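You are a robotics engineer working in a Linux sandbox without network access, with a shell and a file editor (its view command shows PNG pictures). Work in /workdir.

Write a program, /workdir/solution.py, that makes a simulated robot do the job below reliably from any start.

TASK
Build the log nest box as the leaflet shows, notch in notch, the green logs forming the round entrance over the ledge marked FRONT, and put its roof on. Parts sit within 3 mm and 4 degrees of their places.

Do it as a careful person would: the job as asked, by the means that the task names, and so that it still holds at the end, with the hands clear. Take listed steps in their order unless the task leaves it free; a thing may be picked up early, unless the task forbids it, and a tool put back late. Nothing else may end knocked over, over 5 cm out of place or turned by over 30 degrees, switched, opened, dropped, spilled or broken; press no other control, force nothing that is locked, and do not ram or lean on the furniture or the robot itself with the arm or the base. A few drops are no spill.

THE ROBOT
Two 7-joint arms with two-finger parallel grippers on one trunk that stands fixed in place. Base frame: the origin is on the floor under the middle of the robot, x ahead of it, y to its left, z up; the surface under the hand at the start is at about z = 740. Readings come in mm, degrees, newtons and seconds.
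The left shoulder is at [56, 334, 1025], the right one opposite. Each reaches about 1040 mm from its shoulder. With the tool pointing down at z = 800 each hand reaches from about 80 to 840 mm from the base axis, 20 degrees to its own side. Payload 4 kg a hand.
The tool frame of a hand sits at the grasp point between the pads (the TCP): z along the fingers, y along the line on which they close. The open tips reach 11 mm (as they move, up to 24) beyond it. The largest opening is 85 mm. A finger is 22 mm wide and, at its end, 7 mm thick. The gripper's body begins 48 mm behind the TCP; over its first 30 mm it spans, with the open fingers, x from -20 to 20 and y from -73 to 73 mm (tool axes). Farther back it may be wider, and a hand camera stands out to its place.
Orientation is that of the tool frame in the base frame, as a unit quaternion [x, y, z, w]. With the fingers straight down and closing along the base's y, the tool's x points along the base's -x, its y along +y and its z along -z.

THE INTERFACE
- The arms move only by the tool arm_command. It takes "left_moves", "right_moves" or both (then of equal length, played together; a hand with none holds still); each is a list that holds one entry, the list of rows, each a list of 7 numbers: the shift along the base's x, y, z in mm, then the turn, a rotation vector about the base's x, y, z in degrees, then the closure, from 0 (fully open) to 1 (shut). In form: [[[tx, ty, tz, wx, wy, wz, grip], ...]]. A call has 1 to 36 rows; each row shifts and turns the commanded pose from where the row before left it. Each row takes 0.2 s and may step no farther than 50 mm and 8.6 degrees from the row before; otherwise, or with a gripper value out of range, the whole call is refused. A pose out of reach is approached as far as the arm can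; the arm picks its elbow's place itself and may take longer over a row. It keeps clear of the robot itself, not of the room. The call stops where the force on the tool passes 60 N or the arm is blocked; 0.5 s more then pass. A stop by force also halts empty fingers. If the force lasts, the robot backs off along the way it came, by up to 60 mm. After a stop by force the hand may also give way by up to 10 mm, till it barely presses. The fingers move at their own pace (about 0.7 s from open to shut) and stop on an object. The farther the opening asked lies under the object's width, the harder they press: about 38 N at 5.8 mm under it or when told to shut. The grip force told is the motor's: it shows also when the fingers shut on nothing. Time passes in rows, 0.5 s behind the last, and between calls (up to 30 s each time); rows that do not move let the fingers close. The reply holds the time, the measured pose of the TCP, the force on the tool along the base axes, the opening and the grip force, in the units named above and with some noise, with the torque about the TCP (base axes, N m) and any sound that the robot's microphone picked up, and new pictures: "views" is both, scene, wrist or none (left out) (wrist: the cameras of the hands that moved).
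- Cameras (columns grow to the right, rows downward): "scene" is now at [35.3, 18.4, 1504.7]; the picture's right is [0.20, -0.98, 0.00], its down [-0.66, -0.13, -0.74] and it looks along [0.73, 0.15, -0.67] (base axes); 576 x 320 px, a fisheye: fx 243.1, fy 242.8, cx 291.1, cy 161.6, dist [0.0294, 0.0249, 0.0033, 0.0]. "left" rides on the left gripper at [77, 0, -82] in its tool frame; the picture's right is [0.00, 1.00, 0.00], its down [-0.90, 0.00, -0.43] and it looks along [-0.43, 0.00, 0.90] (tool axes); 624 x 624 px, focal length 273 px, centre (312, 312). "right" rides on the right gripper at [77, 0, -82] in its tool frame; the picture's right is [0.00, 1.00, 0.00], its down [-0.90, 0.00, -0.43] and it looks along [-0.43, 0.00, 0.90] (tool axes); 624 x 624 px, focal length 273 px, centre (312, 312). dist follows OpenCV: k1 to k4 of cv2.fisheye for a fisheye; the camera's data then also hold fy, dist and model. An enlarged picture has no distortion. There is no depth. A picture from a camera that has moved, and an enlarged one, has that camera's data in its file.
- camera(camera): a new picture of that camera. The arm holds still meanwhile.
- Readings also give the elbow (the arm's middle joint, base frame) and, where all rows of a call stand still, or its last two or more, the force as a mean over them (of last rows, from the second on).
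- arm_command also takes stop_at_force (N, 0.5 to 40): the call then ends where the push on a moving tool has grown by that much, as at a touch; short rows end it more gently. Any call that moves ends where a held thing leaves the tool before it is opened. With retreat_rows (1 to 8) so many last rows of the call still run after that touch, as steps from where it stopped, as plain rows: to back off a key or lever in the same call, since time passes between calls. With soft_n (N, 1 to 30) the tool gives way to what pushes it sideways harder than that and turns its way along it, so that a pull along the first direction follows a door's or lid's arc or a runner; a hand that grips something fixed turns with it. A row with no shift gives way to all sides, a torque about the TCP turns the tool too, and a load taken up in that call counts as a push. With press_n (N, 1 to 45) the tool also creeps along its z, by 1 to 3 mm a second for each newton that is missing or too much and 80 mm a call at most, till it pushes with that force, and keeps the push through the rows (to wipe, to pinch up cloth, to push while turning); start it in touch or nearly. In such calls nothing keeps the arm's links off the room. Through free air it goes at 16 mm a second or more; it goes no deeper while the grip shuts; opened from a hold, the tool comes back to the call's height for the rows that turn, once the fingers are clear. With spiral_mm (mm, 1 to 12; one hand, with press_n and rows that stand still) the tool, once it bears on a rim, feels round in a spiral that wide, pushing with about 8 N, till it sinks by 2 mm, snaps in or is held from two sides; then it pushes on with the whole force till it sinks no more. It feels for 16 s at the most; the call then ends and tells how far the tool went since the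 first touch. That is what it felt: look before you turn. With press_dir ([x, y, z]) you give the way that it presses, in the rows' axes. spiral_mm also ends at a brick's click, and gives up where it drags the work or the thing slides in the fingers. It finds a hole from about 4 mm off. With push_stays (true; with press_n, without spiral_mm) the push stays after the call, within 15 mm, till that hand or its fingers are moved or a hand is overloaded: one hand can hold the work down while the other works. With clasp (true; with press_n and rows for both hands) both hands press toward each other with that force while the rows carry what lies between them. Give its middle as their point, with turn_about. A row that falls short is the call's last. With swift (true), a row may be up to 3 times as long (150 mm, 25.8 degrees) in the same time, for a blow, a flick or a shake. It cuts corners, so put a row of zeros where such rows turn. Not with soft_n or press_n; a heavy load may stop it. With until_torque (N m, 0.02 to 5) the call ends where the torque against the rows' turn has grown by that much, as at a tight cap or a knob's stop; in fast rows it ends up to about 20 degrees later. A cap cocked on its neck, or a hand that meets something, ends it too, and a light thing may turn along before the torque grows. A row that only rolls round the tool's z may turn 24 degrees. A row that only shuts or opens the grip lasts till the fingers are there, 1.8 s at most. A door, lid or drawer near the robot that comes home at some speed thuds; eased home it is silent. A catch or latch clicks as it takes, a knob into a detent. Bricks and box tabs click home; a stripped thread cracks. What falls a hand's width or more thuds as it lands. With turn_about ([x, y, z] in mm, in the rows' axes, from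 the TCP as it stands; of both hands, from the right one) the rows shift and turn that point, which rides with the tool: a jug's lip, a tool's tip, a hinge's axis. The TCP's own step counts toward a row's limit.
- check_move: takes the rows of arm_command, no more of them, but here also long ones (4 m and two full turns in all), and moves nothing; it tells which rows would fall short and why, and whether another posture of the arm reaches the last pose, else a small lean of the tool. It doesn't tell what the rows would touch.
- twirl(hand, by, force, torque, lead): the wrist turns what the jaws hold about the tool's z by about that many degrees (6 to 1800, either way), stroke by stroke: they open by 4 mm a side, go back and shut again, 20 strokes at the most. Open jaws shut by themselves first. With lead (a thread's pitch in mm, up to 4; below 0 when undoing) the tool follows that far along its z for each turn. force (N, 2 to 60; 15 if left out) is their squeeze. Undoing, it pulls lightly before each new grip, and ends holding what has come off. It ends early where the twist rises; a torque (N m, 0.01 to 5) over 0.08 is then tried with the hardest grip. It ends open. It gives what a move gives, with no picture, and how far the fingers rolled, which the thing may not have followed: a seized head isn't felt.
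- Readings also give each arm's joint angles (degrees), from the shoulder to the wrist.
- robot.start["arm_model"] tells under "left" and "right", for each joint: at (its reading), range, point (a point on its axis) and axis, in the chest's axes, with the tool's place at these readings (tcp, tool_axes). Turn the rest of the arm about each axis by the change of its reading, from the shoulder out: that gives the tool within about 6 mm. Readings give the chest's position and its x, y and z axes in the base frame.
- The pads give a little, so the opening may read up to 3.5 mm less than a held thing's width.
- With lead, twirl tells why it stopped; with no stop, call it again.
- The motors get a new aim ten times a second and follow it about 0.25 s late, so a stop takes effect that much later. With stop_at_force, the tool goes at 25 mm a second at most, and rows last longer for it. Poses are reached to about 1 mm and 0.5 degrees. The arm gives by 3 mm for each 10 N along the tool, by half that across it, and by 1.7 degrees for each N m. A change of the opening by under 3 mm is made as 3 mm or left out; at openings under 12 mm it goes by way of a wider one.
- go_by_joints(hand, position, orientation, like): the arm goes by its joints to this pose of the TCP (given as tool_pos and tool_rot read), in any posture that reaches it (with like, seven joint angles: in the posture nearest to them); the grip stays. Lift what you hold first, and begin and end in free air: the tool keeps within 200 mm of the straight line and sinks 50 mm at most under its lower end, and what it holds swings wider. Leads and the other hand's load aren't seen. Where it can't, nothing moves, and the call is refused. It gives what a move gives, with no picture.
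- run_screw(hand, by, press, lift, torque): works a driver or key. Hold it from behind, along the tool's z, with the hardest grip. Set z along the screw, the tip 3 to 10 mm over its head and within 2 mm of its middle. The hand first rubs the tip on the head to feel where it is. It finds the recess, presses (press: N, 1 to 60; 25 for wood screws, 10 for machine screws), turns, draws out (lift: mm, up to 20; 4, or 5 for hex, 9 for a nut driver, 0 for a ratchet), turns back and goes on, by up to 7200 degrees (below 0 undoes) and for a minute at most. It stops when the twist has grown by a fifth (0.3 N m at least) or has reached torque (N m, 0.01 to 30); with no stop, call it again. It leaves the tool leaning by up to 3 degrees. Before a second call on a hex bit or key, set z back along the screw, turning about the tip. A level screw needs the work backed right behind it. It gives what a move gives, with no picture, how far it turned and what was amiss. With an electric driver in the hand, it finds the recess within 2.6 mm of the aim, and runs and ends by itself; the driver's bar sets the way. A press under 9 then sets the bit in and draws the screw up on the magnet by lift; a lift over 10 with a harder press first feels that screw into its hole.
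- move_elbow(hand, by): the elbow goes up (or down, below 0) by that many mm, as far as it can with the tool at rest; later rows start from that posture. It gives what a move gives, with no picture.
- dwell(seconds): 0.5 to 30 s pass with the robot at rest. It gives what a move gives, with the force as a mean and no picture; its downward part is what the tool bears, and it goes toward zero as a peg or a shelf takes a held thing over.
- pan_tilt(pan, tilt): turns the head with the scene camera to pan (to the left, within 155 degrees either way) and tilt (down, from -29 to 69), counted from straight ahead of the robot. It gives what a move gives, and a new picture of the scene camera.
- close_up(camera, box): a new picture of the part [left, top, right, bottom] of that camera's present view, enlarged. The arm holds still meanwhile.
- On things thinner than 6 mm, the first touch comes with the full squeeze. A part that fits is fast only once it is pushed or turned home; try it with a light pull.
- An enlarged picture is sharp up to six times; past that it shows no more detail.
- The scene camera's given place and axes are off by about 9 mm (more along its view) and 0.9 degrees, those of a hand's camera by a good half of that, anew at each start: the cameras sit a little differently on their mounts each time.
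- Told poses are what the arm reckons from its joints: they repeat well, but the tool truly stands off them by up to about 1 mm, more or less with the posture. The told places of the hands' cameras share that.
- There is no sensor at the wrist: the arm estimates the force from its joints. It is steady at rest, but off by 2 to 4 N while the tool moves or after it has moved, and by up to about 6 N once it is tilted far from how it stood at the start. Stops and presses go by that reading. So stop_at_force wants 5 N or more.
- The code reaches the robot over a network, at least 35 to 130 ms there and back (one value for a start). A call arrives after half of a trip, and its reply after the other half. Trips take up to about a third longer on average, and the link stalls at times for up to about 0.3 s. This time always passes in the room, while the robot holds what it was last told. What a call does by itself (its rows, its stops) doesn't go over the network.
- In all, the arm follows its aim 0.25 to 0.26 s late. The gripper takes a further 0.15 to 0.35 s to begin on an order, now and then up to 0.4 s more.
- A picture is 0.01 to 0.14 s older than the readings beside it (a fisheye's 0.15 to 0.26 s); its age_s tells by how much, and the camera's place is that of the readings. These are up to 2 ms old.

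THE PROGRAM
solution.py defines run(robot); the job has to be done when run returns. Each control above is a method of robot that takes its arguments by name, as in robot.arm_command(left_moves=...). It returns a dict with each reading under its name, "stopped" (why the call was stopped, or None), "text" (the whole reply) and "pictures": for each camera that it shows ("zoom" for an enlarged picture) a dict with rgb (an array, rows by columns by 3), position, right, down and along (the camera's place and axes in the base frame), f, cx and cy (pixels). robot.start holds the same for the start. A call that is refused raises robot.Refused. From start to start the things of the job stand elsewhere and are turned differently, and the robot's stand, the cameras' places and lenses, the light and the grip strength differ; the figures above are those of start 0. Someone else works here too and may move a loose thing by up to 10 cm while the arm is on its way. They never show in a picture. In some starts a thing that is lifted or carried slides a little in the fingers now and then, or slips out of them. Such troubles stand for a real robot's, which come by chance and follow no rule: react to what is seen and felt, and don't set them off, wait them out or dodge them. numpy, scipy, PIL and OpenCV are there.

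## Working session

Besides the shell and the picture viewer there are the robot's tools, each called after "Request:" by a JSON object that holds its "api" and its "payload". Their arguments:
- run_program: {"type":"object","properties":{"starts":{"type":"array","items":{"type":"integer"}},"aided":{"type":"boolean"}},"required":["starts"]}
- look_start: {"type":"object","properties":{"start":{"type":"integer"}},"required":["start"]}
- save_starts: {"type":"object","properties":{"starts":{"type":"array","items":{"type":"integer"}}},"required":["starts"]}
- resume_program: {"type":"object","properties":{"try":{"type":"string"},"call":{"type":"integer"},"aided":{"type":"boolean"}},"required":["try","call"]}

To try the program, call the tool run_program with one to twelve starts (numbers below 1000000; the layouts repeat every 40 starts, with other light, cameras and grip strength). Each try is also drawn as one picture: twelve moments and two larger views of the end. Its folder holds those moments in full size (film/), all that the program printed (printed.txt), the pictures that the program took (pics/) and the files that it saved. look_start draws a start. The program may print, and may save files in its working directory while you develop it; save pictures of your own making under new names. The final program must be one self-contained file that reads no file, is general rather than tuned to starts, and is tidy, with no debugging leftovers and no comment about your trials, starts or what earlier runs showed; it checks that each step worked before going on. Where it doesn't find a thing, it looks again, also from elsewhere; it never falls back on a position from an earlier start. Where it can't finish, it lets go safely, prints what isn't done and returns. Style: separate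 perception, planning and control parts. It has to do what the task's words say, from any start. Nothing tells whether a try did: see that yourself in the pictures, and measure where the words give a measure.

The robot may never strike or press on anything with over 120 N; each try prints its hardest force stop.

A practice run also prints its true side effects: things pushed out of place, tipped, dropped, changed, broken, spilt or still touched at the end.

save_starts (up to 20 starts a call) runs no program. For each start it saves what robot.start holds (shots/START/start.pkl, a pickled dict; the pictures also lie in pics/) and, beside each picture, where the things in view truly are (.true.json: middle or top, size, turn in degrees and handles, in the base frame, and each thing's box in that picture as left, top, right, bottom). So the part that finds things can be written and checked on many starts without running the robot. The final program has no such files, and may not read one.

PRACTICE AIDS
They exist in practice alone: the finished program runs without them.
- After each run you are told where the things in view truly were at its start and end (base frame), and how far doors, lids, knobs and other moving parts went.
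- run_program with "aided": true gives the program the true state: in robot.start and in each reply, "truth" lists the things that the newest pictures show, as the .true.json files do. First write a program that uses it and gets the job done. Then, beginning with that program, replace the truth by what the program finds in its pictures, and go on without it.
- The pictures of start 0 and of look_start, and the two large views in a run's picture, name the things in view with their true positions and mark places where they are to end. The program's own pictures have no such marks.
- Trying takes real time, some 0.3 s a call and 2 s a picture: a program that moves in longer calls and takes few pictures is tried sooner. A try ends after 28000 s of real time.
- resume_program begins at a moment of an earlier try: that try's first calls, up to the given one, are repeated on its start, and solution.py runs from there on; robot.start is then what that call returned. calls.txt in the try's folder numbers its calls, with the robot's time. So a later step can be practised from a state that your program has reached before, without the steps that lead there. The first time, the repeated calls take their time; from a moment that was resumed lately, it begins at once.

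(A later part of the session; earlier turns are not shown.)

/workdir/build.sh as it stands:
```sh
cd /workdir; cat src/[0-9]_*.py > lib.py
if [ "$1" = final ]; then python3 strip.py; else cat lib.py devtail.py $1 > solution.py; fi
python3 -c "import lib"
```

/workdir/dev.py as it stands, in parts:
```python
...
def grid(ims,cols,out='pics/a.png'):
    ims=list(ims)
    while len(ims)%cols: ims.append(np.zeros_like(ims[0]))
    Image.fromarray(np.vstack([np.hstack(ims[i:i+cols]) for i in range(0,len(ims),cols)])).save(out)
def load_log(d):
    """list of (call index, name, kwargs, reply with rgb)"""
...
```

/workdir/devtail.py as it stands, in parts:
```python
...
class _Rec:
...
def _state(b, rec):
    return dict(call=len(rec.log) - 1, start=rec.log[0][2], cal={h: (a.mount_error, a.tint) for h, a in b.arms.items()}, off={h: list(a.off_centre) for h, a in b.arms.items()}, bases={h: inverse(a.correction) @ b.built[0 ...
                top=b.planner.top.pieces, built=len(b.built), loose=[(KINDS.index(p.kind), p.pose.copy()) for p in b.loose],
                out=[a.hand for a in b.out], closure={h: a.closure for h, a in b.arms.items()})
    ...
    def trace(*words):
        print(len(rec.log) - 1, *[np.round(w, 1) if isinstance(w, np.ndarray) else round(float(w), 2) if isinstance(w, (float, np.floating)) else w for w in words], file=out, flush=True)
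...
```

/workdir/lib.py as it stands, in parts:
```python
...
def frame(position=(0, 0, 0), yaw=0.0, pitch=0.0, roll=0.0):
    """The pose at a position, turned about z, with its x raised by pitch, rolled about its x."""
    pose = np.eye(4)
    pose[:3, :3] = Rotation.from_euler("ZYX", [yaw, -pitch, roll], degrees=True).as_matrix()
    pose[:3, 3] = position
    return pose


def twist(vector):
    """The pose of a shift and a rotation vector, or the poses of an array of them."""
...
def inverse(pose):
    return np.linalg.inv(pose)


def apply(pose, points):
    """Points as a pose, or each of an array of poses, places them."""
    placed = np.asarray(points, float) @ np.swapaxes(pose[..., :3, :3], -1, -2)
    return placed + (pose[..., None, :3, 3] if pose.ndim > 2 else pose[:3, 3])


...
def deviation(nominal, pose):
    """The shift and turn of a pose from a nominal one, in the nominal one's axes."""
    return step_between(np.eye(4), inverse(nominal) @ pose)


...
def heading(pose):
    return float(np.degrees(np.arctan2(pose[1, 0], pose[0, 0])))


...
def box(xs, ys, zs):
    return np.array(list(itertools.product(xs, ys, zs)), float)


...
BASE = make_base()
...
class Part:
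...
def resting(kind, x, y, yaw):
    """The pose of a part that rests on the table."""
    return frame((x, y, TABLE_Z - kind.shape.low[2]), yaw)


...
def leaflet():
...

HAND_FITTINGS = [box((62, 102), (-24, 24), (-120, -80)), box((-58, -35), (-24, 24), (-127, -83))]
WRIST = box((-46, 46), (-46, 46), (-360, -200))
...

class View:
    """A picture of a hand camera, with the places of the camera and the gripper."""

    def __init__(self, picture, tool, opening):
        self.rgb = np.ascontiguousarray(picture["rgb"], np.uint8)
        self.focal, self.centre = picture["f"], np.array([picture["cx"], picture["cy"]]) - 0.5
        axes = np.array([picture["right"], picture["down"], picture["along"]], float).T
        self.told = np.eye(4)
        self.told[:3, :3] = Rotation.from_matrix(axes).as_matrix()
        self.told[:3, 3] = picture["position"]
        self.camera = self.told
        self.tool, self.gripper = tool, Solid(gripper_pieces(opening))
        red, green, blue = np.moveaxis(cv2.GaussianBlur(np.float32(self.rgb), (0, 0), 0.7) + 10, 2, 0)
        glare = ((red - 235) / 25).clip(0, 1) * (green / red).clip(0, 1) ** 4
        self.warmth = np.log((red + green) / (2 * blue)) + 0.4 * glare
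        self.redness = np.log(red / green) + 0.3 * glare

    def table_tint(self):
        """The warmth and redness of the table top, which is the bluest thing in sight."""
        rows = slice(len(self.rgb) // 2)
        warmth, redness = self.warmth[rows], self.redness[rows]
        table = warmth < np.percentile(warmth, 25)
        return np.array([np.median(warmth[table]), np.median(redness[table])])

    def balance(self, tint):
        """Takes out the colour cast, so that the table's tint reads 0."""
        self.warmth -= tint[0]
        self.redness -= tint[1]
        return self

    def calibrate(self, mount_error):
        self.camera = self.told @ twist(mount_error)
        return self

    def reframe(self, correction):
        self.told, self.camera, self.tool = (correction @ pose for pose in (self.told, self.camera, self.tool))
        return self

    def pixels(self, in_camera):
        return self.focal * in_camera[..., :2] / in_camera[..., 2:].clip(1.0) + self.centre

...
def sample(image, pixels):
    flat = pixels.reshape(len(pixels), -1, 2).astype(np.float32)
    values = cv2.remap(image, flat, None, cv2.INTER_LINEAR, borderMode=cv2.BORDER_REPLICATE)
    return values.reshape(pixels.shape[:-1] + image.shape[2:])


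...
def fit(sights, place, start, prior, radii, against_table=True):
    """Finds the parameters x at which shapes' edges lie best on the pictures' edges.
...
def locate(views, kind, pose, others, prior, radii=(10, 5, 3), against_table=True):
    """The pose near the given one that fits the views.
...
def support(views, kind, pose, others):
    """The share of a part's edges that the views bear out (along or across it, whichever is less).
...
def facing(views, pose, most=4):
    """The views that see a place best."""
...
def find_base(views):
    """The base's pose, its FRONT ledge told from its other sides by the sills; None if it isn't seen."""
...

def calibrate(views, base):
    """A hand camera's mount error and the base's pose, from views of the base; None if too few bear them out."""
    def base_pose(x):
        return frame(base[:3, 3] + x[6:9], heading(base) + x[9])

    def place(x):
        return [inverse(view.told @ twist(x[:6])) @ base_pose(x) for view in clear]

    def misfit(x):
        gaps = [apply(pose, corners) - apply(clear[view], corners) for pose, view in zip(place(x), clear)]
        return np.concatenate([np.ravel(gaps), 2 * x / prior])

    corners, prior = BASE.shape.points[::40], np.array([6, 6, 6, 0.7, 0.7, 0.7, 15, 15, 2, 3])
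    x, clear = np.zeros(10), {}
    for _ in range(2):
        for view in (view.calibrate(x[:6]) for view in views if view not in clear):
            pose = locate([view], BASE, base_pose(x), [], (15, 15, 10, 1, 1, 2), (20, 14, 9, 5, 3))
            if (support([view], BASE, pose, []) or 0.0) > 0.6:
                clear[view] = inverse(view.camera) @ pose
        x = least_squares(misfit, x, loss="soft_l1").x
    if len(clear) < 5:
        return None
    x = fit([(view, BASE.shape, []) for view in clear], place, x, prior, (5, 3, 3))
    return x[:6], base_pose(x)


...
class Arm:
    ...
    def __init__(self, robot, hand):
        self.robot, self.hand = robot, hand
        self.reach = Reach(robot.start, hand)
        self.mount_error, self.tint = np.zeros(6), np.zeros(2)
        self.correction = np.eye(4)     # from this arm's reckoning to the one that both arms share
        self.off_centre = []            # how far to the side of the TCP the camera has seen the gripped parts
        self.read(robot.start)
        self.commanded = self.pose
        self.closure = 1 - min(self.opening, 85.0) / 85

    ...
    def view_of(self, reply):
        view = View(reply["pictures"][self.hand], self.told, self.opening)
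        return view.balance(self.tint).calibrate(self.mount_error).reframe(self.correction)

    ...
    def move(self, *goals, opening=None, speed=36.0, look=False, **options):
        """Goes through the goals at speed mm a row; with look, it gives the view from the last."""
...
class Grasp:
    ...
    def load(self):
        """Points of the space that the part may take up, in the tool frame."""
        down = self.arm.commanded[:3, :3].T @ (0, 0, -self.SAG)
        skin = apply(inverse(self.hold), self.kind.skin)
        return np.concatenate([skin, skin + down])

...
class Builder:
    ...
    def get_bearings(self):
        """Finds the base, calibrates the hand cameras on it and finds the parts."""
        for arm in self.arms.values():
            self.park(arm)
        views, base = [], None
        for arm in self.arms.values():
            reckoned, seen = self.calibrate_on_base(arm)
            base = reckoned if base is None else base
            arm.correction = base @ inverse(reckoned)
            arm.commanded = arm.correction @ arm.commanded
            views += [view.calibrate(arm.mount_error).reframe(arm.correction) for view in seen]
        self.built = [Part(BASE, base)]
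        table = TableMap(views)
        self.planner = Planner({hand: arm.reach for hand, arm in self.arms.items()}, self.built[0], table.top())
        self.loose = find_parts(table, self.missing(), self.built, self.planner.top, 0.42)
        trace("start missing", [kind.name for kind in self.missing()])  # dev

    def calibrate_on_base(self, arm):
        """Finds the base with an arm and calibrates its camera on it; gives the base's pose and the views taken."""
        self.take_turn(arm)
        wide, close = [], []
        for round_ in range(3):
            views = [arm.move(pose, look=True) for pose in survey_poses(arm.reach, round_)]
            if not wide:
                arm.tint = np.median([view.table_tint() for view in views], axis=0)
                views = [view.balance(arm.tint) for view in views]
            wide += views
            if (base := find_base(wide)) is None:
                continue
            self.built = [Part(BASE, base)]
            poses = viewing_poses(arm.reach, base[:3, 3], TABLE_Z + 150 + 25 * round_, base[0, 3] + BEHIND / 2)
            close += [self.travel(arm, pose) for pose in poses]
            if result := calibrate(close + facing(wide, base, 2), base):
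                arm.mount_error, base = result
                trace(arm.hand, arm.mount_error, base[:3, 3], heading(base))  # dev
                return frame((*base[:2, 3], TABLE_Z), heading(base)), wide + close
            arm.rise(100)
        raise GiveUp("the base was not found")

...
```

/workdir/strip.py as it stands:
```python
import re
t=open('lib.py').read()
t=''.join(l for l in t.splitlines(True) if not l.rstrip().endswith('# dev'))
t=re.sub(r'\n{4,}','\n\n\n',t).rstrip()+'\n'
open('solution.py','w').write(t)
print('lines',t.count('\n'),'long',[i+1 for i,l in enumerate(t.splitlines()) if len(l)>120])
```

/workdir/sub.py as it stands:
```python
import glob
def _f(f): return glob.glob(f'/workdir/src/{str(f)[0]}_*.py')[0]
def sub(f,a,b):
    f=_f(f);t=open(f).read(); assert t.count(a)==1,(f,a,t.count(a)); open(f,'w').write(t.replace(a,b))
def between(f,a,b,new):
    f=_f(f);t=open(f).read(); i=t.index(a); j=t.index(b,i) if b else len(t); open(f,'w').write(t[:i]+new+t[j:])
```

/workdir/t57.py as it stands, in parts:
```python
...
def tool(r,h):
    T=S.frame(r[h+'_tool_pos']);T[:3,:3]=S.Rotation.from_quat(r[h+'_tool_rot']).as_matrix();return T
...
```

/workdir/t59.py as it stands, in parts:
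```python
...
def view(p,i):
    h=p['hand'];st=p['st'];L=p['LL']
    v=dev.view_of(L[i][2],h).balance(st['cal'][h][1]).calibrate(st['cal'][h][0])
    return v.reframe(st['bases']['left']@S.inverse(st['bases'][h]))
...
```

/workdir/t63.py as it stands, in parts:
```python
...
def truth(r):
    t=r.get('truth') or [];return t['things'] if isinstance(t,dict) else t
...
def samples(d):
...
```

```bash
cd /workdir && cat > t65.py <<'E'
"""calibrations with the true base known; mean pictures -> calset.pkl"""
import sys,glob,pickle,rp,dev,lib as S,numpy as np,cv2
LENS=S.frame((0,-34.5,-106.7))
out={}
for d in sorted(glob.glob('runs/02[014]_*')+glob.glob('runs/01[56]_*')):
    r=rp.Run(d)
    for h in ('left','right'):
        idx=r.idx(h)[:10];V=[r.view(i,h,cal=False) for i in idx]
        me,b,yaw=r.cal[h]
        for v in V:
            v.calibrate(me);v.told=v.told.copy();v.told[:3,3]=v.tool[:3,3]
        me=np.mean([S.deviation(v.told,v.camera@S.inverse(LENS)) for v in V],axis=0)
        true=S.frame((round((b[0]-15)/50)*50+15,round(b[1]/50)*50,740))
        views=V[5:]+S.facing(V[:5],true,2)
        def place(x): return [S.inverse(v.told@S.twist(x[:6])@LENS)@S.frame(true[:3,3]+x[6:9],x[9]) for v in views]
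        sights=[(v,S.BASE.shape,[]) for v in views]
        x0=S.fit(sights,place,[*me,*(b-true[:3,3]),yaw],[6,6,6,.7,.7,.7,15,15,2,3],(5,3,3))
        x1=S.fit(sights,place,[*me,0,0,0,yaw],[6,6,6,.7,.7,.7,.02,.02,.02,3],(8,5,3,3))
        rel=[S.inverse(v.told)@v.tool for v in V]
        out[d,h]=dict(idx=idx,x0=x0,x1=x1,old=b-true[:3,3],true=true,mean=np.mean([v.rgb for v in V],axis=0).astype(np.float32),rel=np.mean(rel,axis=0),f=V[0].focal,c=V[0].centre,w=[r.L[i][2][h+'_gripper_width'] for i in idx])
pickle.dump(out,open('calset.pkl','wb'))
for h in ('left','right'):
    for k,f in (('old',lambda o:o['old']),('new',lambda o:o['x0'][6:])):
        A=np.array([f(o) for (d,hh),o in out.items() if hh==h]);print(h,k,A.mean(0),A.std(0))
E
time python3 t65.py | cut -c1-200
```

```text
left old [ 0.23 -0.06 -0.7 ] [0.5  0.68 0.46]
left new [ 0.14 -0.08  0.06 -0.08] [0.45 0.59 0.44 0.09]
right old [ 0.11 -0.27 -0.09] [0.76 0.88 0.51]
right new [ 0.12 -0.2  -0.03  0.  ] [0.52 0.6  0.55 0.08]
real	1m6.498s
user	1m7.270s
sys	0m1.528s
```

```bash
cd /workdir && cat > t67.py <<'E'
import pickle,lib as S,numpy as np,cv2,dev
from scipy.optimize import minimize
np.set_printoptions(precision=2,suppress=True,linewidth=200,floatmode='fixed',sign=' ')
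LENS=S.frame((0,-34.5,-106.7))
D=pickle.load(open('calset.pkl','rb'))
def edges(g):
    yi,yo,zr=g;P=[];N=[]
    for s in (-1,1):
        for z in np.linspace(zr+2,zr+30,15): P+=[(11,s*yi,z),(11,s*yo,z)];N+=[(0,s,0),(0,-s,0)]
        for y in np.linspace(yi+1,yo-1,15): P+=[(11,s*y,zr)];N+=[(0,0,1)]
    return np.array(P),np.array(N,float)
def score(o,x,g,T,e=0.5):
    P,N=edges(g);M=S.inverse(S.twist(x[:6])@LENS)@o['rel']
    def at(Q):
        q=S.apply(M,Q[None]+T[:,None]);return S.sample(o['log'],o['f']*q[...,:2]/q[...,2:]+o['c'])
    return (at(P+e*N)-at(P-e*N)).mean(axis=1)
def best(o,x,g):
    t=np.zeros(3)
    for steps in (S.box(*[np.arange(-4,4.1,.5)]*3),S.box(*[np.linspace(-.6,.6,13)]*3)):
        sc=score(o,x,g,t+steps);t=(t+steps)[sc.argmax()]
    return t,sc.max()
if __name__=='__main__':
  for o in D.values(): o['log']=cv2.GaussianBlur(np.sqrt(o['mean'].mean(axis=2)),(0,0),.5)
  g=np.array([43.9,48.9,-25.])
  for it in range(3):
    T=[best(o,o['x1'],g) for o in D.values()];t=np.array([a for a,b in T]);sc=np.array([b for a,b in T])
    print(g,'t',np.median(t,0),t.std(0),'score',sc.min().round(2),np.median(sc).round(2))
    med=np.median(t,0)
    g=minimize(lambda g:-np.mean([score(o,o['x1'],g,(a-med)[None]) for o,a in zip(D.values(),t)]),g+(0,0,med[2]),method='Nelder-Mead',options=dict(initial_simplex=g+(0,0,med[2])+np.vstack([np.zeros(3),.5*np.eye(3)]),xatol=.01,fatol=1e-3)).x
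  for k in ('x0','x1'):
   for h in ('left','right'):
    t=np.array([best(o,o[k],g)[0] for (d,hh),o in D.items() if hh==h]);print(k,h,np.median(t,0),t.std(0),abs(t).max(0))
  dev.grid([cv2.resize(np.uint8(o['mean'][320:520,100:524]),None,fx=1,fy=1) for o in list(D.values())[:16]],4)
E
time python3 t67.py
```

```text
[ 43.90  48.90 -25.00] t [ 0.20 -0.10 -1.30] [ 0.63  0.58  0.42] score 3.27 4.48
[ 43.92  49.13 -26.13] t [ 0.10 -0.10  0.00] [ 0.63  0.58  0.41] score 3.37 4.56
[ 43.98  49.20 -26.04] t [ 0.00 -0.10  0.00] [ 0.63  0.58  0.42] score 3.37 4.56
x0 left [ 0.00 -0.20 -0.10] [ 0.39  0.37  0.45] [ 1.40  1.30  1.20]
x0 right [-0.10  0.20  0.10] [ 0.43  0.51  0.55] [ 1.40  1.40  1.60]
x1 left [-0.10 -0.20  0.00] [ 0.69  0.59  0.42] [ 2.40  1.90  0.90]
x1 right [ 0.10  0.00  0.00] [ 0.56  0.53  0.41] [ 1.50  1.40  1.20]
real	0m24.467s
user	0m27.152s
sys	0m0.868s
```

View /workdir/pics/a.png

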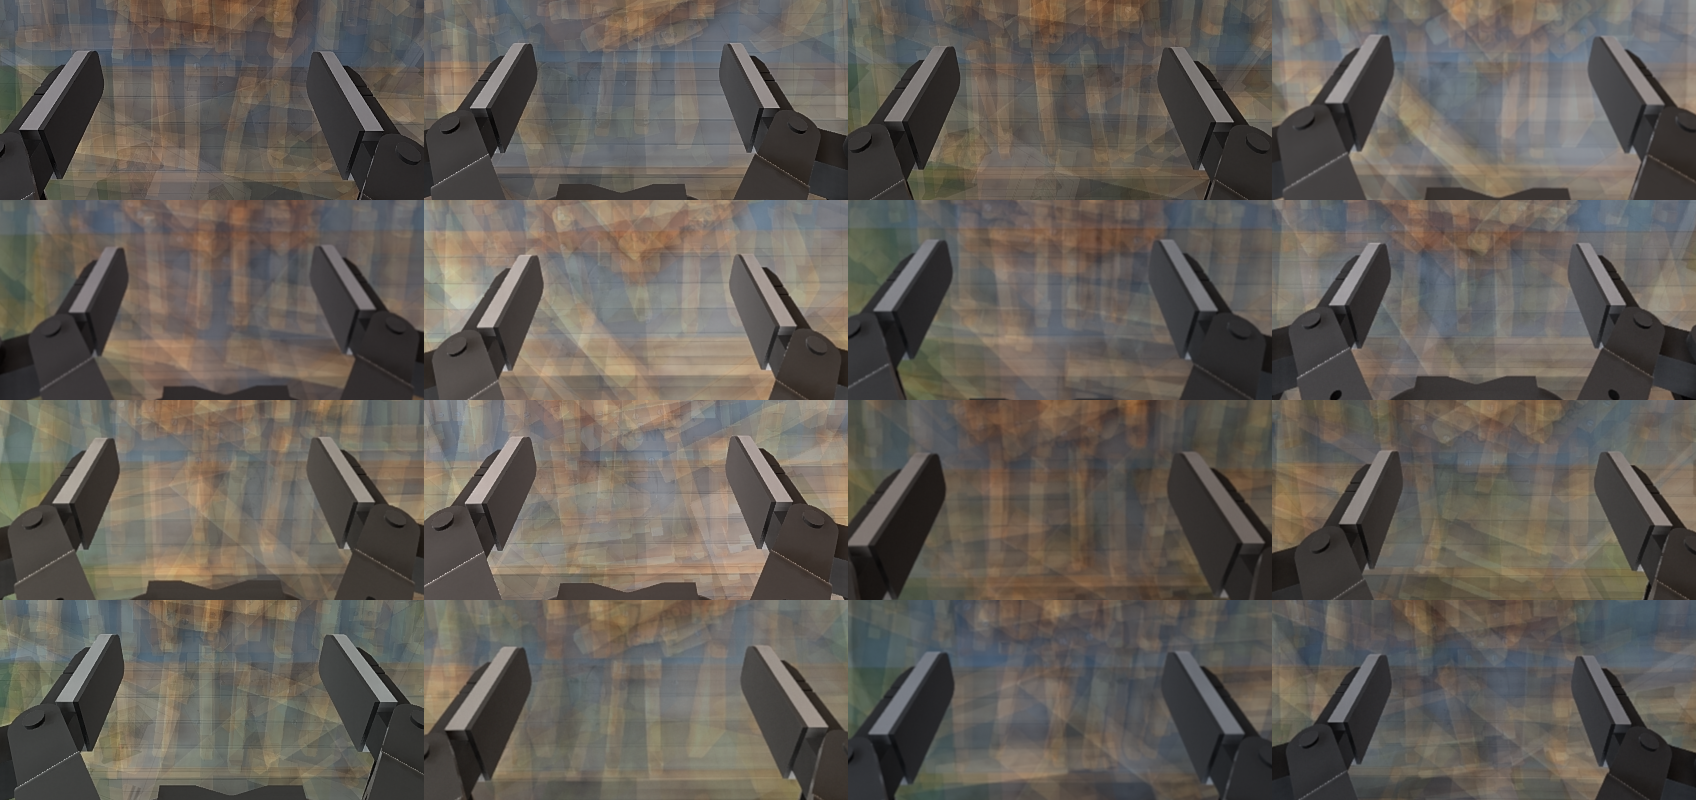

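```bash
cd /workdir && cat > e1.py <<'E'
from sub import *
sub(3,'''class View:
    """A picture of a hand camera, with the places of the camera and the gripper."""
''','''NOMINAL_MOUNT = frame((0, -34.5, -106.7))   # from the TCP to a hand camera, in the camera's axes


class View:
    """A picture of a hand camera, with the places of the camera and the gripper.

    The camera's place is reckoned from the TCP's, so that what is seen and what is commanded share one frame.
    """
''')
sub(3,'''        self.told = np.eye(4)
        self.told[:3, :3] = Rotation.from_matrix(axes).as_matrix()
        self.told[:3, 3] = picture["position"]
        self.camera = self.told
''','''        self.anchor = frame(tool[:3, 3])
        self.anchor[:3, :3] = Rotation.from_matrix(axes).as_matrix()
        self.camera = self.anchor @ NOMINAL_MOUNT
''')
sub(3,'''    def calibrate(self, mount_error):
        self.camera = self.told @ twist(mount_error)
''','''    def calibrate(self, mount):
        self.camera = self.anchor @ mount
''')
sub(3,'''        self.told, self.camera, self.tool = (correction @ pose for pose in (self.told, self.camera, self.tool))
''','''        self.anchor, self.camera, self.tool = (correction @ pose for pose in (self.anchor, self.camera, self.tool))
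''')
between(3,'def calibrate(views, base):',None,'''def pad_shift(views):
    """How far from their places the open fingers' pads appear, in the camera's axes; None if they aren't seen.

    In the mean of several views the background is a blur and the pads' metal fronts are bright.
    """
    view, (edges, inward) = views[0], pad_fronts()
    shade = cv2.GaussianBlur(np.sqrt(np.mean([view.rgb for view in views], axis=(0, 3), dtype=np.float32)), (0, 0), 0.5)
    tool = np.mean([inverse(view.camera) @ view.tool for view in views], axis=0)
    inside, outside = apply(tool, edges + 0.5 * inward), apply(tool, edges - 0.5 * inward)
    best = np.zeros(3)
    for reach in (4.0, 0.6):
        trials = best + box(*[np.linspace(-reach, reach, 17)] * 3)
        within, without = (sample(shade, view.pixels(points + trials[:, None])) for points in (inside, outside))
        contrasts = (within - without).mean(axis=1)
        best = trials[contrasts.argmax()]
    trace("pads", best, contrasts.max())  # dev
    return best if contrasts.max() > 1.5 else None


def calibrate(views, base):
    """A hand camera's mount and the base's pose, from views of the base; None if too few bear them out.

    The fingers in the views pin down where the TCP is; the base then tells how the camera is turned about it.
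    """
    def mount(x):
        return twist(x[:6]) @ NOMINAL_MOUNT

    def base_pose(x):
        return frame(base[:3, 3] + x[6:9], heading(base) + x[9])

    def place(x):
        return [inverse(view.anchor @ mount(x)) @ base_pose(x) for view in clear]

    def misfit(x):
        gaps = [apply(pose, corners) - apply(clear[view], corners) for pose, view in zip(place(x), clear)]
        return np.concatenate([np.ravel(gaps), 2 * x / prior])

    corners, prior = BASE.shape.points[::40], np.array([6, 6, 6, 0.7, 0.7, 0.7, 15, 15, 2, 3])
    x, clear = np.zeros(10), {}
    for _ in range(2):
        for view in (view.calibrate(mount(x)) for view in views if view not in clear):
            pose = locate([view], BASE, base_pose(x), [], (15, 15, 10, 1, 1, 2), (20, 14, 9, 5, 3))
            if (support([view], BASE, pose, []) or 0.0) > 0.6:
                clear[view] = inverse(view.camera) @ pose
        x = least_squares(misfit, x, loss="soft_l1").x
    if len(clear) < 5:
        return None
    if (shift := pad_shift([view.calibrate(mount(x)) for view in views])) is not None:
        x[:3], prior[:3] = x[:3] - shift, 0.02
    x = fit([(view, BASE.shape, []) for view in clear], place, x, prior, (5, 5, 3, 3))
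    return mount(x), base_pose(x)


''')
sub(2,'''HAND_FITTINGS =''','''def pad_fronts():
    """Points on the edges of the open pads' faces toward the camera, and the way into the face from each."""
    inner, outer, root = 44.0, 49.2, -26.05
    rows = [(11, side * y, z, 0, side * way, 0) for side in (-1, 1) for y, way in ((inner, 1), (outer, -1))
            for z in np.linspace(root + 2, root + 30, 15)]
    rows += [(11, side * y, root, 0, 0, 1) for side in (-1, 1) for y in np.linspace(inner + 1, outer - 1, 15)]
    return np.hsplit(np.array(rows), 2)


HAND_FITTINGS =''')
sub(5,'self.mount_error, self.tint = np.zeros(6), np.zeros(2)','self.mount, self.tint = NOMINAL_MOUNT, np.zeros(2)')
sub(5,'calibrate(self.mount_error)','calibrate(self.mount)')
sub(6,'view.calibrate(arm.mount_error)','view.calibrate(arm.mount)')
sub(6,'arm.mount_error, base = result','arm.mount, base = result')
sub(6,'trace(arm.hand, arm.mount_error, base[:3, 3], heading(base))','trace(arm.hand, deviation(np.eye(4), arm.mount @ inverse(NOMINAL_MOUNT)), base[:3, 3], heading(base))')
sub(6,'views = [arm.move(pose, look=True) for pose in survey_poses','views = [arm.move(pose, opening=85, look=True) for pose in survey_poses')
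E
python3 e1.py; sed -i 's/mount_error/mount/g' devtail.py; cat devtail.py; sh build.sh
cat > t68.py <<'E'
"""new calibration on old runs: base error, and placement errors on the aided ones"""
import sys,glob,pickle,rp,dev,lib as S,numpy as np,t63
np.set_printoptions(precision=2,suppress=True,linewidth=200,floatmode='fixed',sign=' ')
out={}
for d in sorted(glob.glob('runs/02[014]_*')+glob.glob('runs/01[56]_*')):
    r=rp.Run(d)
    for h in ('left','right'):
        V=[r.view(i,h,cal=False) for i in r.idx(h)[:10]];b=r.cal[h][1]
        true=S.frame((round((b[0]-15)/50)*50+15,round(b[1]/50)*50,740))
        base=S.find_base(V[:5])
        m,B=S.calibrate(V[5:]+S.facing(V[:5],base,2),base)
        again=S.pad_shift([v.calibrate(m) for v in V])
        out[d,h]=(m,B,S.deviation(true,B)[[0,1,2,5]],again)
pickle.dump(out,open('cal2.pkl','wb'))
for h in ('left','right'):
    for k in (2,3):
        A=np.array([o[k] for (d,hh),o in out.items() if hh==h]);print(h,A.mean(0),A.std(0),abs(A).max(0))
E
time python3 t68.py
```

```text
# ---- development recorder (not part of the final program)
import pickle, base64, resource, time
_run = run
_STATE = None
_STATES = []
class _Rec:
    def __init__(s, r):
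        s._r = r; s.start = dict(_STATE['start'], **r.start) if _STATE else r.start
        s.Refused = r.Refused; s.log = [('start', {}, s._strip(s.start))]
    def _strip(s, r):
        d = {k: v for k, v in r.items() if k not in ('pictures', 'text')}
        d['pictures'] = {c: {k: v for k, v in p.items() if k != 'rgb'} for c, p in r.get('pictures', {}).items()}
        return d
    def __getattr__(s, name):
        f = getattr(s._r, name)
        def call(**kw):
            r = f(**kw); s.log.append((name, kw, s._strip(r))); return r
        return call
def _state(b, rec):
    return dict(call=len(rec.log) - 1, start=rec.log[0][2], cal={h: (a.mount, a.tint) for h, a in b.arms.items()}, off={h: list(a.off_centre) for h, a in b.arms.items()}, bases={h: inverse(a.correction) @ b.built[0].pose for h, a in b.arms.items()},
                top=b.planner.top.pieces, built=len(b.built), loose=[(KINDS.index(p.kind), p.pose.copy()) for p in b.loose],
                out=[a.hand for a in b.out], closure={h: a.closure for h, a in b.arms.items()})
def _restore(b, st):
    for h, (m, t) in st['cal'].items(): b.arms[h].mount, b.arms[h].tint = m, t
    for h, a in b.arms.items():
        a.correction = st['bases']['left'] @ inverse(st['bases'][h]); a.commanded = a.pose
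    for h, o in st.get('off', {}).items(): b.arms[h].off_centre = list(o)
    b.planner = Planner({h: a.reach for h, a in b.arms.items()}, Part(BASE, st['bases']['left']), Solid(st['top']))
    b.built = b.planner.finished[:st['built']]
    b.loose = [Part(KINDS[k], p) for k, p in st['loose']]
    b.out = [b.arms[h] for h in st['out']]
    for h, c in st.get('closure', {}).items(): b.arms[h].closure = c
def run(robot):
    global trace, _REC, _STATE
    if _STATES: _STATE = min(_STATES, key=lambda s: np.abs(np.r_[robot.start['left_tool_pos'], robot.start['right_tool_pos']] - s['where']).max())
    _REC = rec = _Rec(robot); out = open('trace.txt', 'w'); np.set_printoptions(suppress=True, linewidth=200)
    states = []
    def trace(*words):
        print(len(rec.log) - 1, *[np.round(w, 1) if isinstance(w, np.ndarray) else round(float(w), 2) if isinstance(w, (float, np.floating)) else w for w in words], file=out, flush=True)
    init = Builder.__init__
    def remember(self, *a):
        init(self, *a); rec.builder = self
    Builder.__init__ = remember
    def dumping(cls, name):
        f = getattr(cls, name)
        def g(self, *a, **k):
            states.append(dict(_state(rec.builder, rec), at=name, args=[x for x in a if isinstance(x, np.ndarray)])); return f(self, *a, **k)
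        setattr(cls, name, g)
    dumping(Planner, 'next_step'); dumping(Builder, 'recover'); dumping(Builder, 'search')
    if _STATE:
        def bearings(self):
            _restore(self, _STATE)
            if _STATE['at'] == 'recover': self.recover()
            if _STATE['at'] == 'search': self.search(*_STATE['args'])
        Builder.get_bearings = bearings
    try:
        _run(rec)
    finally:
        trace('END', resource.getrusage(resource.RUSAGE_SELF).ru_maxrss // 1000, 'MB', round(time.process_time()), 's cpu')
        pickle.dump(rec.log, open('log.pkl', 'wb')); pickle.dump(states, open('states.pkl', 'wb'))
left [ 0.12 -0.07 -0.02 -0.05] [ 0.42  0.57  0.43  0.08] [ 1.36  1.42  1.03  0.28]
left [ 0.01 -0.02  0.01] [ 0.04  0.05  0.07] [ 0.15  0.15  0.15]
right [ 0.07 -0.18  0.02 -0.01] [ 0.48  0.56  0.50  0.07] [ 1.31  1.78  1.59  0.16]
right [-0.01 -0.02  0.02] [ 0.04  0.06  0.10] [ 0.15  0.15  0.28]
real	3m34.368s
user	3m52.439s
sys	0m2.459s
```

```bash
cd /workdir && cat > rp.py <<'E'
"""replay helpers: rebuild views of a run"""
import re, sys, pickle, numpy as np, cv2, dev, lib as S
OLD=pickle.load(open('/workdir/cal2.pkl','rb'))
def calib(d):
    if (d,'left') in OLD: return {h:(OLD[d,h][0],S.frame((*OLD[d,h][1][:2,3],740),S.heading(OLD[d,h][1]))) for h in ('left','right')}
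    st=pickle.load(open(d+'/states.pkl','rb'))[0]
    return {h:(st['cal'][h][0],st['bases'][h]) for h in ('left','right')}
class Run:
    def __init__(s,d):
        s.d=d;s.L=dev.load_log(d);s.cal=calib(d);s.tint={}
        for h in ('left','right'):
            s.tint[h]=np.median([dev.view_of(s.L[i][2],h).table_tint() for i in s.idx(h)[:5]],axis=0)
        s.base=S.Part(S.BASE,s.cal['left'][1])
    def idx(s,h,a=1,b=10**6): return [i for i,e in enumerate(s.L) if a<=i<=b and h in e[2]['pictures']]
    def view(s,i,h=None,cal=True):
        h=h or [c for c in s.L[i][2]['pictures'] if c!='scene'][0]
        v=dev.view_of(s.L[i][2],h).balance(s.tint[h]);v.call=i;v.hand=h
        return v.calibrate(s.cal[h][0]).reframe(s.base.pose@S.inverse(s.cal[h][1])) if cal else v
    def views(s,a,b): return [s.view(i) for i in range(a,b+1) if s.L[i][2]['pictures']]
    def built(s,n): return [s.base]+[S.Part(sl.kind,s.base.pose@sl.pose) for sl in S.leaflet()[:n]]
E
cat > t69.py <<'E'
"""placement errors on the aided runs under the new calibration"""
import sys,glob,pickle,rp,dev,lib as S,numpy as np,t63
np.set_printoptions(precision=2,suppress=True,linewidth=200,floatmode='fixed',sign=' ')
rows=[]
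for d in sorted(glob.glob('runs/02[14]_*')):
    r=rp.Run(d)
    for p in t63.samples(d):
        h=p['hand'];kind=t63.KIND[p['kind']];t=p['picktrue']
        if abs(t['centre'][2]-756)>1.5 or abs(p['hov']-p['pick']).max()>2.5: continue
        a=S.frame(p['pickT'][:3,3],S.heading(p['pickT']))
        pose=S.resting(kind,*t['centre'][:2],S.heading(a))
        others=[S.Part(S.WALL,S.resting(S.WALL,*o['centre'][:2],o['turn'] if np.isscalar(o['turn']) else o['turn'][-1])) for o in t63.truth(p['L'][p['grip']][2]) if o is not t and 'log' in o['name'] and abs(o['centre'][2]-756)<2 and 0<np.linalg.norm(np.subtract(o['centre'],t['centre']))<200]
        est=[]
        for c in (p['low'],p['grip']):
            v=r.view(c,h,cal=False).calibrate(r.cal[h][0])
            pose=S.locate([v],kind,pose,others,S.ON_TABLE);est.append(S.apply(S.inverse(a),pose[:3,3]))
        B=p['A'].T@(r.cal[h][1][:3,3]-p['true'][:3,3])
        rows.append(dict(d=d,h=h,yaw=p['yaw'],old=p['eh'],est=np.array(est),B=B,hov=p['hov'],pick=p['pick'],A=p['A'],slot=p['slot'].name,pickT=p['pickT'],hovT=p['hovT']))
pickle.dump(rows,open('rows.pkl','wb'))
print(t)
E
python3 t69.py; cat > t70.py <<'E'
import pickle,numpy as np
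np.set_printoptions(precision=2,suppress=True,linewidth=200,floatmode='fixed',sign=' ')
R=pickle.load(open('rows.pkl','rb'));print(len(R))
def show(n,f):
    A=np.array([f(r) for r in R]);print(n.ljust(28),A.mean(0),A.std(0),np.percentile(abs(A),95,axis=0),abs(A).max(0))
show('old',lambda r:r['old'][:2])
show('new mean',lambda r:(r['hov']-r['est'].mean(0)*(1,0,0)+r['B'])[:2])
show('new low',lambda r:(r['hov']-r['est'][0]*(1,0,0)+r['B'])[:2])
show('new grip (across too)',lambda r:(r['hov']-r['est'][1]+r['B'])[:2])
def off(r): return np.median([q['est'][1][1] for q in R if q['d']==r['d'] and q['h']==r['h']])
show('new mean + off_centre',lambda r:(r['hov']-(r['est'].mean(0)[0],off(r),0)+r['B'])[:2])
show('off',lambda r:[off(r)])
show('grip across',lambda r:r['est'][1][1:2])
show('pick - low',lambda r:(r['pick']-r['est'][0])[:2])
show('pick - grip',lambda r:(r['pick']-r['est'][1])[:2])
show('grip - low',lambda r:(r['est'][1]-r['est'][0])[:2])
show('hov - pick',lambda r:(r['hov']-r['pick'])[:2])
E
python3 t70.py
```

```text
Traceback (most recent call last):
  File "/workdir/t69.py", line 12, in <module>
    others=[S.Part(S.WALL,S.resting(S.WALL,*o['centre'][:2],o['turn'] if np.isscalar(o['turn']) else o['turn'][-1])) for o in t63.truth(p['L'][p['grip']][2]) if o is not t and 'log' in o['name'] and abs(o['centre'][2]-756)<2 and 0<np.linalg.norm(np.subtract(o['centre'],t['centre']))<200]
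                                                                                     ~^^^^^^^^
KeyError: 'turn'
Traceback (most recent call last):
  File "/workdir/t70.py", line 3, in <module>
    R=pickle.load(open('rows.pkl','rb'));print(len(R))
                  ~~~~^^^^^^^^^^^^^^^^^
FileNotFoundError: [Errno 2] No such file or directory: 'rows.pkl'
```

```bash
cd /workdir && python3 -c "
import pickle,t63
L=pickle.load(open('runs/024_start7/log.pkl','rb'));print(t63.truth(L[28][2])[:3])"
```

```text
[{'name': 'wall log', 'centre': [574.0, 53.0, 756.0], 'size': [165.0, 20.0, 32.0], 'yaw': -5.0, 'tilt': 0, 'foot_top_z': [740.0, 772.0]}, {'name': 'wall log', 'centre': [576.0, 122.0, 756.0], 'size': [165.0, 20.0, 32.0], 'yaw': 0.0, 'tilt': 0, 'foot_top_z': [740.0, 772.0]}, {'name': 'wall log', 'centre': [582.0, 171.0, 756.0], 'size': [165.0, 20.0, 32.0], 'yaw': -2.0, 'tilt': 0, 'foot_top_z': [740.0, 772.0]}]
```

```bash
cd /workdir && sed -i "s/o\['turn'\] if np.isscalar(o\['turn'\]) else o\['turn'\]\[-1\]/o['yaw']/" t69.py && time python3 t69.py && python3 t70.py
```

```text
{'name': 'wall log', 'centre': [573.0, -205.0, 756.0], 'size': [165.0, 20.0, 32.0], 'yaw': -2.0, 'tilt': 0, 'foot_top_z': [740.0, 772.0]}
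231
old                          [ 0.10 -0.01] [ 1.05  1.04] [ 2.08  2.14] [ 3.52  3.00]
new mean                     [ 0.04 -0.08] [ 0.51  0.73] [ 1.02  1.58] [ 2.26  3.17]
new low                      [-0.01 -0.08] [ 0.56  0.73] [ 1.06  1.58] [ 2.42  3.17]
new grip (across too)        [ 0.09 -0.14] [ 0.49  0.78] [ 0.96  1.68] [ 2.10  3.25]
new mean + off_centre        [ 0.04 -0.15] [ 0.51  0.73] [ 1.02  1.58] [ 2.26  3.21]
off                          [ 0.06] [ 0.12] [ 0.25] [ 0.55]
grip across                  [ 0.06] [ 0.24] [ 0.58] [ 1.02]
pick - low                   [-0.06  0.13] [ 0.52  0.99] [ 1.03  1.93] [ 1.55  3.08]
pick - grip                  [ 0.04 -0.03] [ 0.52  0.56] [ 1.02  1.12] [ 1.58  1.81]
grip - low                   [-0.10  0.16] [ 0.25  0.84] [ 0.48  1.66] [ 1.19  2.11]
hov - pick                   [-0.00 -0.07] [ 0.64  0.75] [ 1.33  1.72] [ 2.31  2.40]
real	0m24.604s
user	0m25.995s
sys	0m0.737s
```

```bash
cd /workdir && python3 t57.py 024 | tail -3; cat >> t70.py <<'E'
import collections
G=collections.defaultdict(list)
for r in R:
    r['e']=(r['hov']-r['est'].mean(0)*(1,0,0)+r['B']);G[r['d'][5:],r['h'][0],int(round(r['yaw']/90))].append(r)
for k,v in G.items():
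    A=np.array([r['e'][:2] for r in v])
    if abs(A).max()>1.5: print(k,len(v),A.mean(0),'B',v[0]['B'][:2],'along',A[:,0],'across',A[:,1])
print('within',np.concatenate([np.array([r['e'][:2] for r in v])-np.mean([r['e'][:2] for r in v],0) for v in G.values() if len(v)>3]).std(0))
E
python3 t70.py | tail -n +13
```

```text
hoverdev [0.09, 0.05] [0.82, 0.82]
dev [0.14, 0.06] [0.45, 0.47]
err [0.05, -0.3] [1.13, 0.99]
('021_start83', 'r', 1) 4 [-0.32 -1.13] B [ 0.08 -0.24] along [ 0.07 -0.81 -0.31 -0.24] across [-2.62 -1.44 -0.26 -0.19]
('021_start83', 'l', -1) 3 [ 0.03  0.93] B [-0.55  0.78] along [ 0.62 -0.30 -0.23] across [ 0.47  2.55 -0.23]
('021_start85', 'r', 1) 5 [-0.28 -1.29] B [-0.29 -0.08] along [-0.20 -0.69  0.03 -0.70  0.18] across [-1.91 -1.32 -1.60 -2.07  0.44]
('021_start87', 'r', 1) 5 [-0.06 -1.11] B [ 0.27  0.10] along [-0.34  0.06  0.20 -0.10 -0.12] across [-0.83 -1.43 -1.48 -1.78 -0.03]
('024_start122', 'l', -1) 6 [ 0.23  1.26] B [ 0.87  1.07] along [ 0.06  0.76  0.28  0.33 -0.49  0.47] across [ 1.43  0.35  2.04  0.25  3.17  0.31]
('024_start123', 'l', -1) 4 [ 0.15  0.74] B [ 0.37  0.00] along [ 0.44  0.29 -0.13 -0.00] across [-0.08  2.34  0.40  0.31]
('024_start123', 'r', 1) 2 [-0.14 -0.91] B [-0.05  0.38] along [ 0.25 -0.53] across [ 0.15 -1.96]
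('024_start7', 'r', 1) 5 [-1.53 -1.06] B [-0.64  0.30] along [-1.16 -1.10 -1.77 -2.26 -1.37] across [-1.56 -0.85 -1.68 -0.80 -0.40]
('024_start7', 'r', 0) 4 [-0.16 -1.10] B [-0.29 -0.65] along [-0.47  0.05 -0.11 -0.11] across [-1.55 -1.05 -1.25 -0.55]
('024_start80', 'l', -1) 4 [ 0.03  0.71] B [-0.41  0.22] along [ 0.21  0.15 -0.10 -0.14] across [ 0.10  0.63  0.45  1.64]
within [ 0.35  0.46]
```

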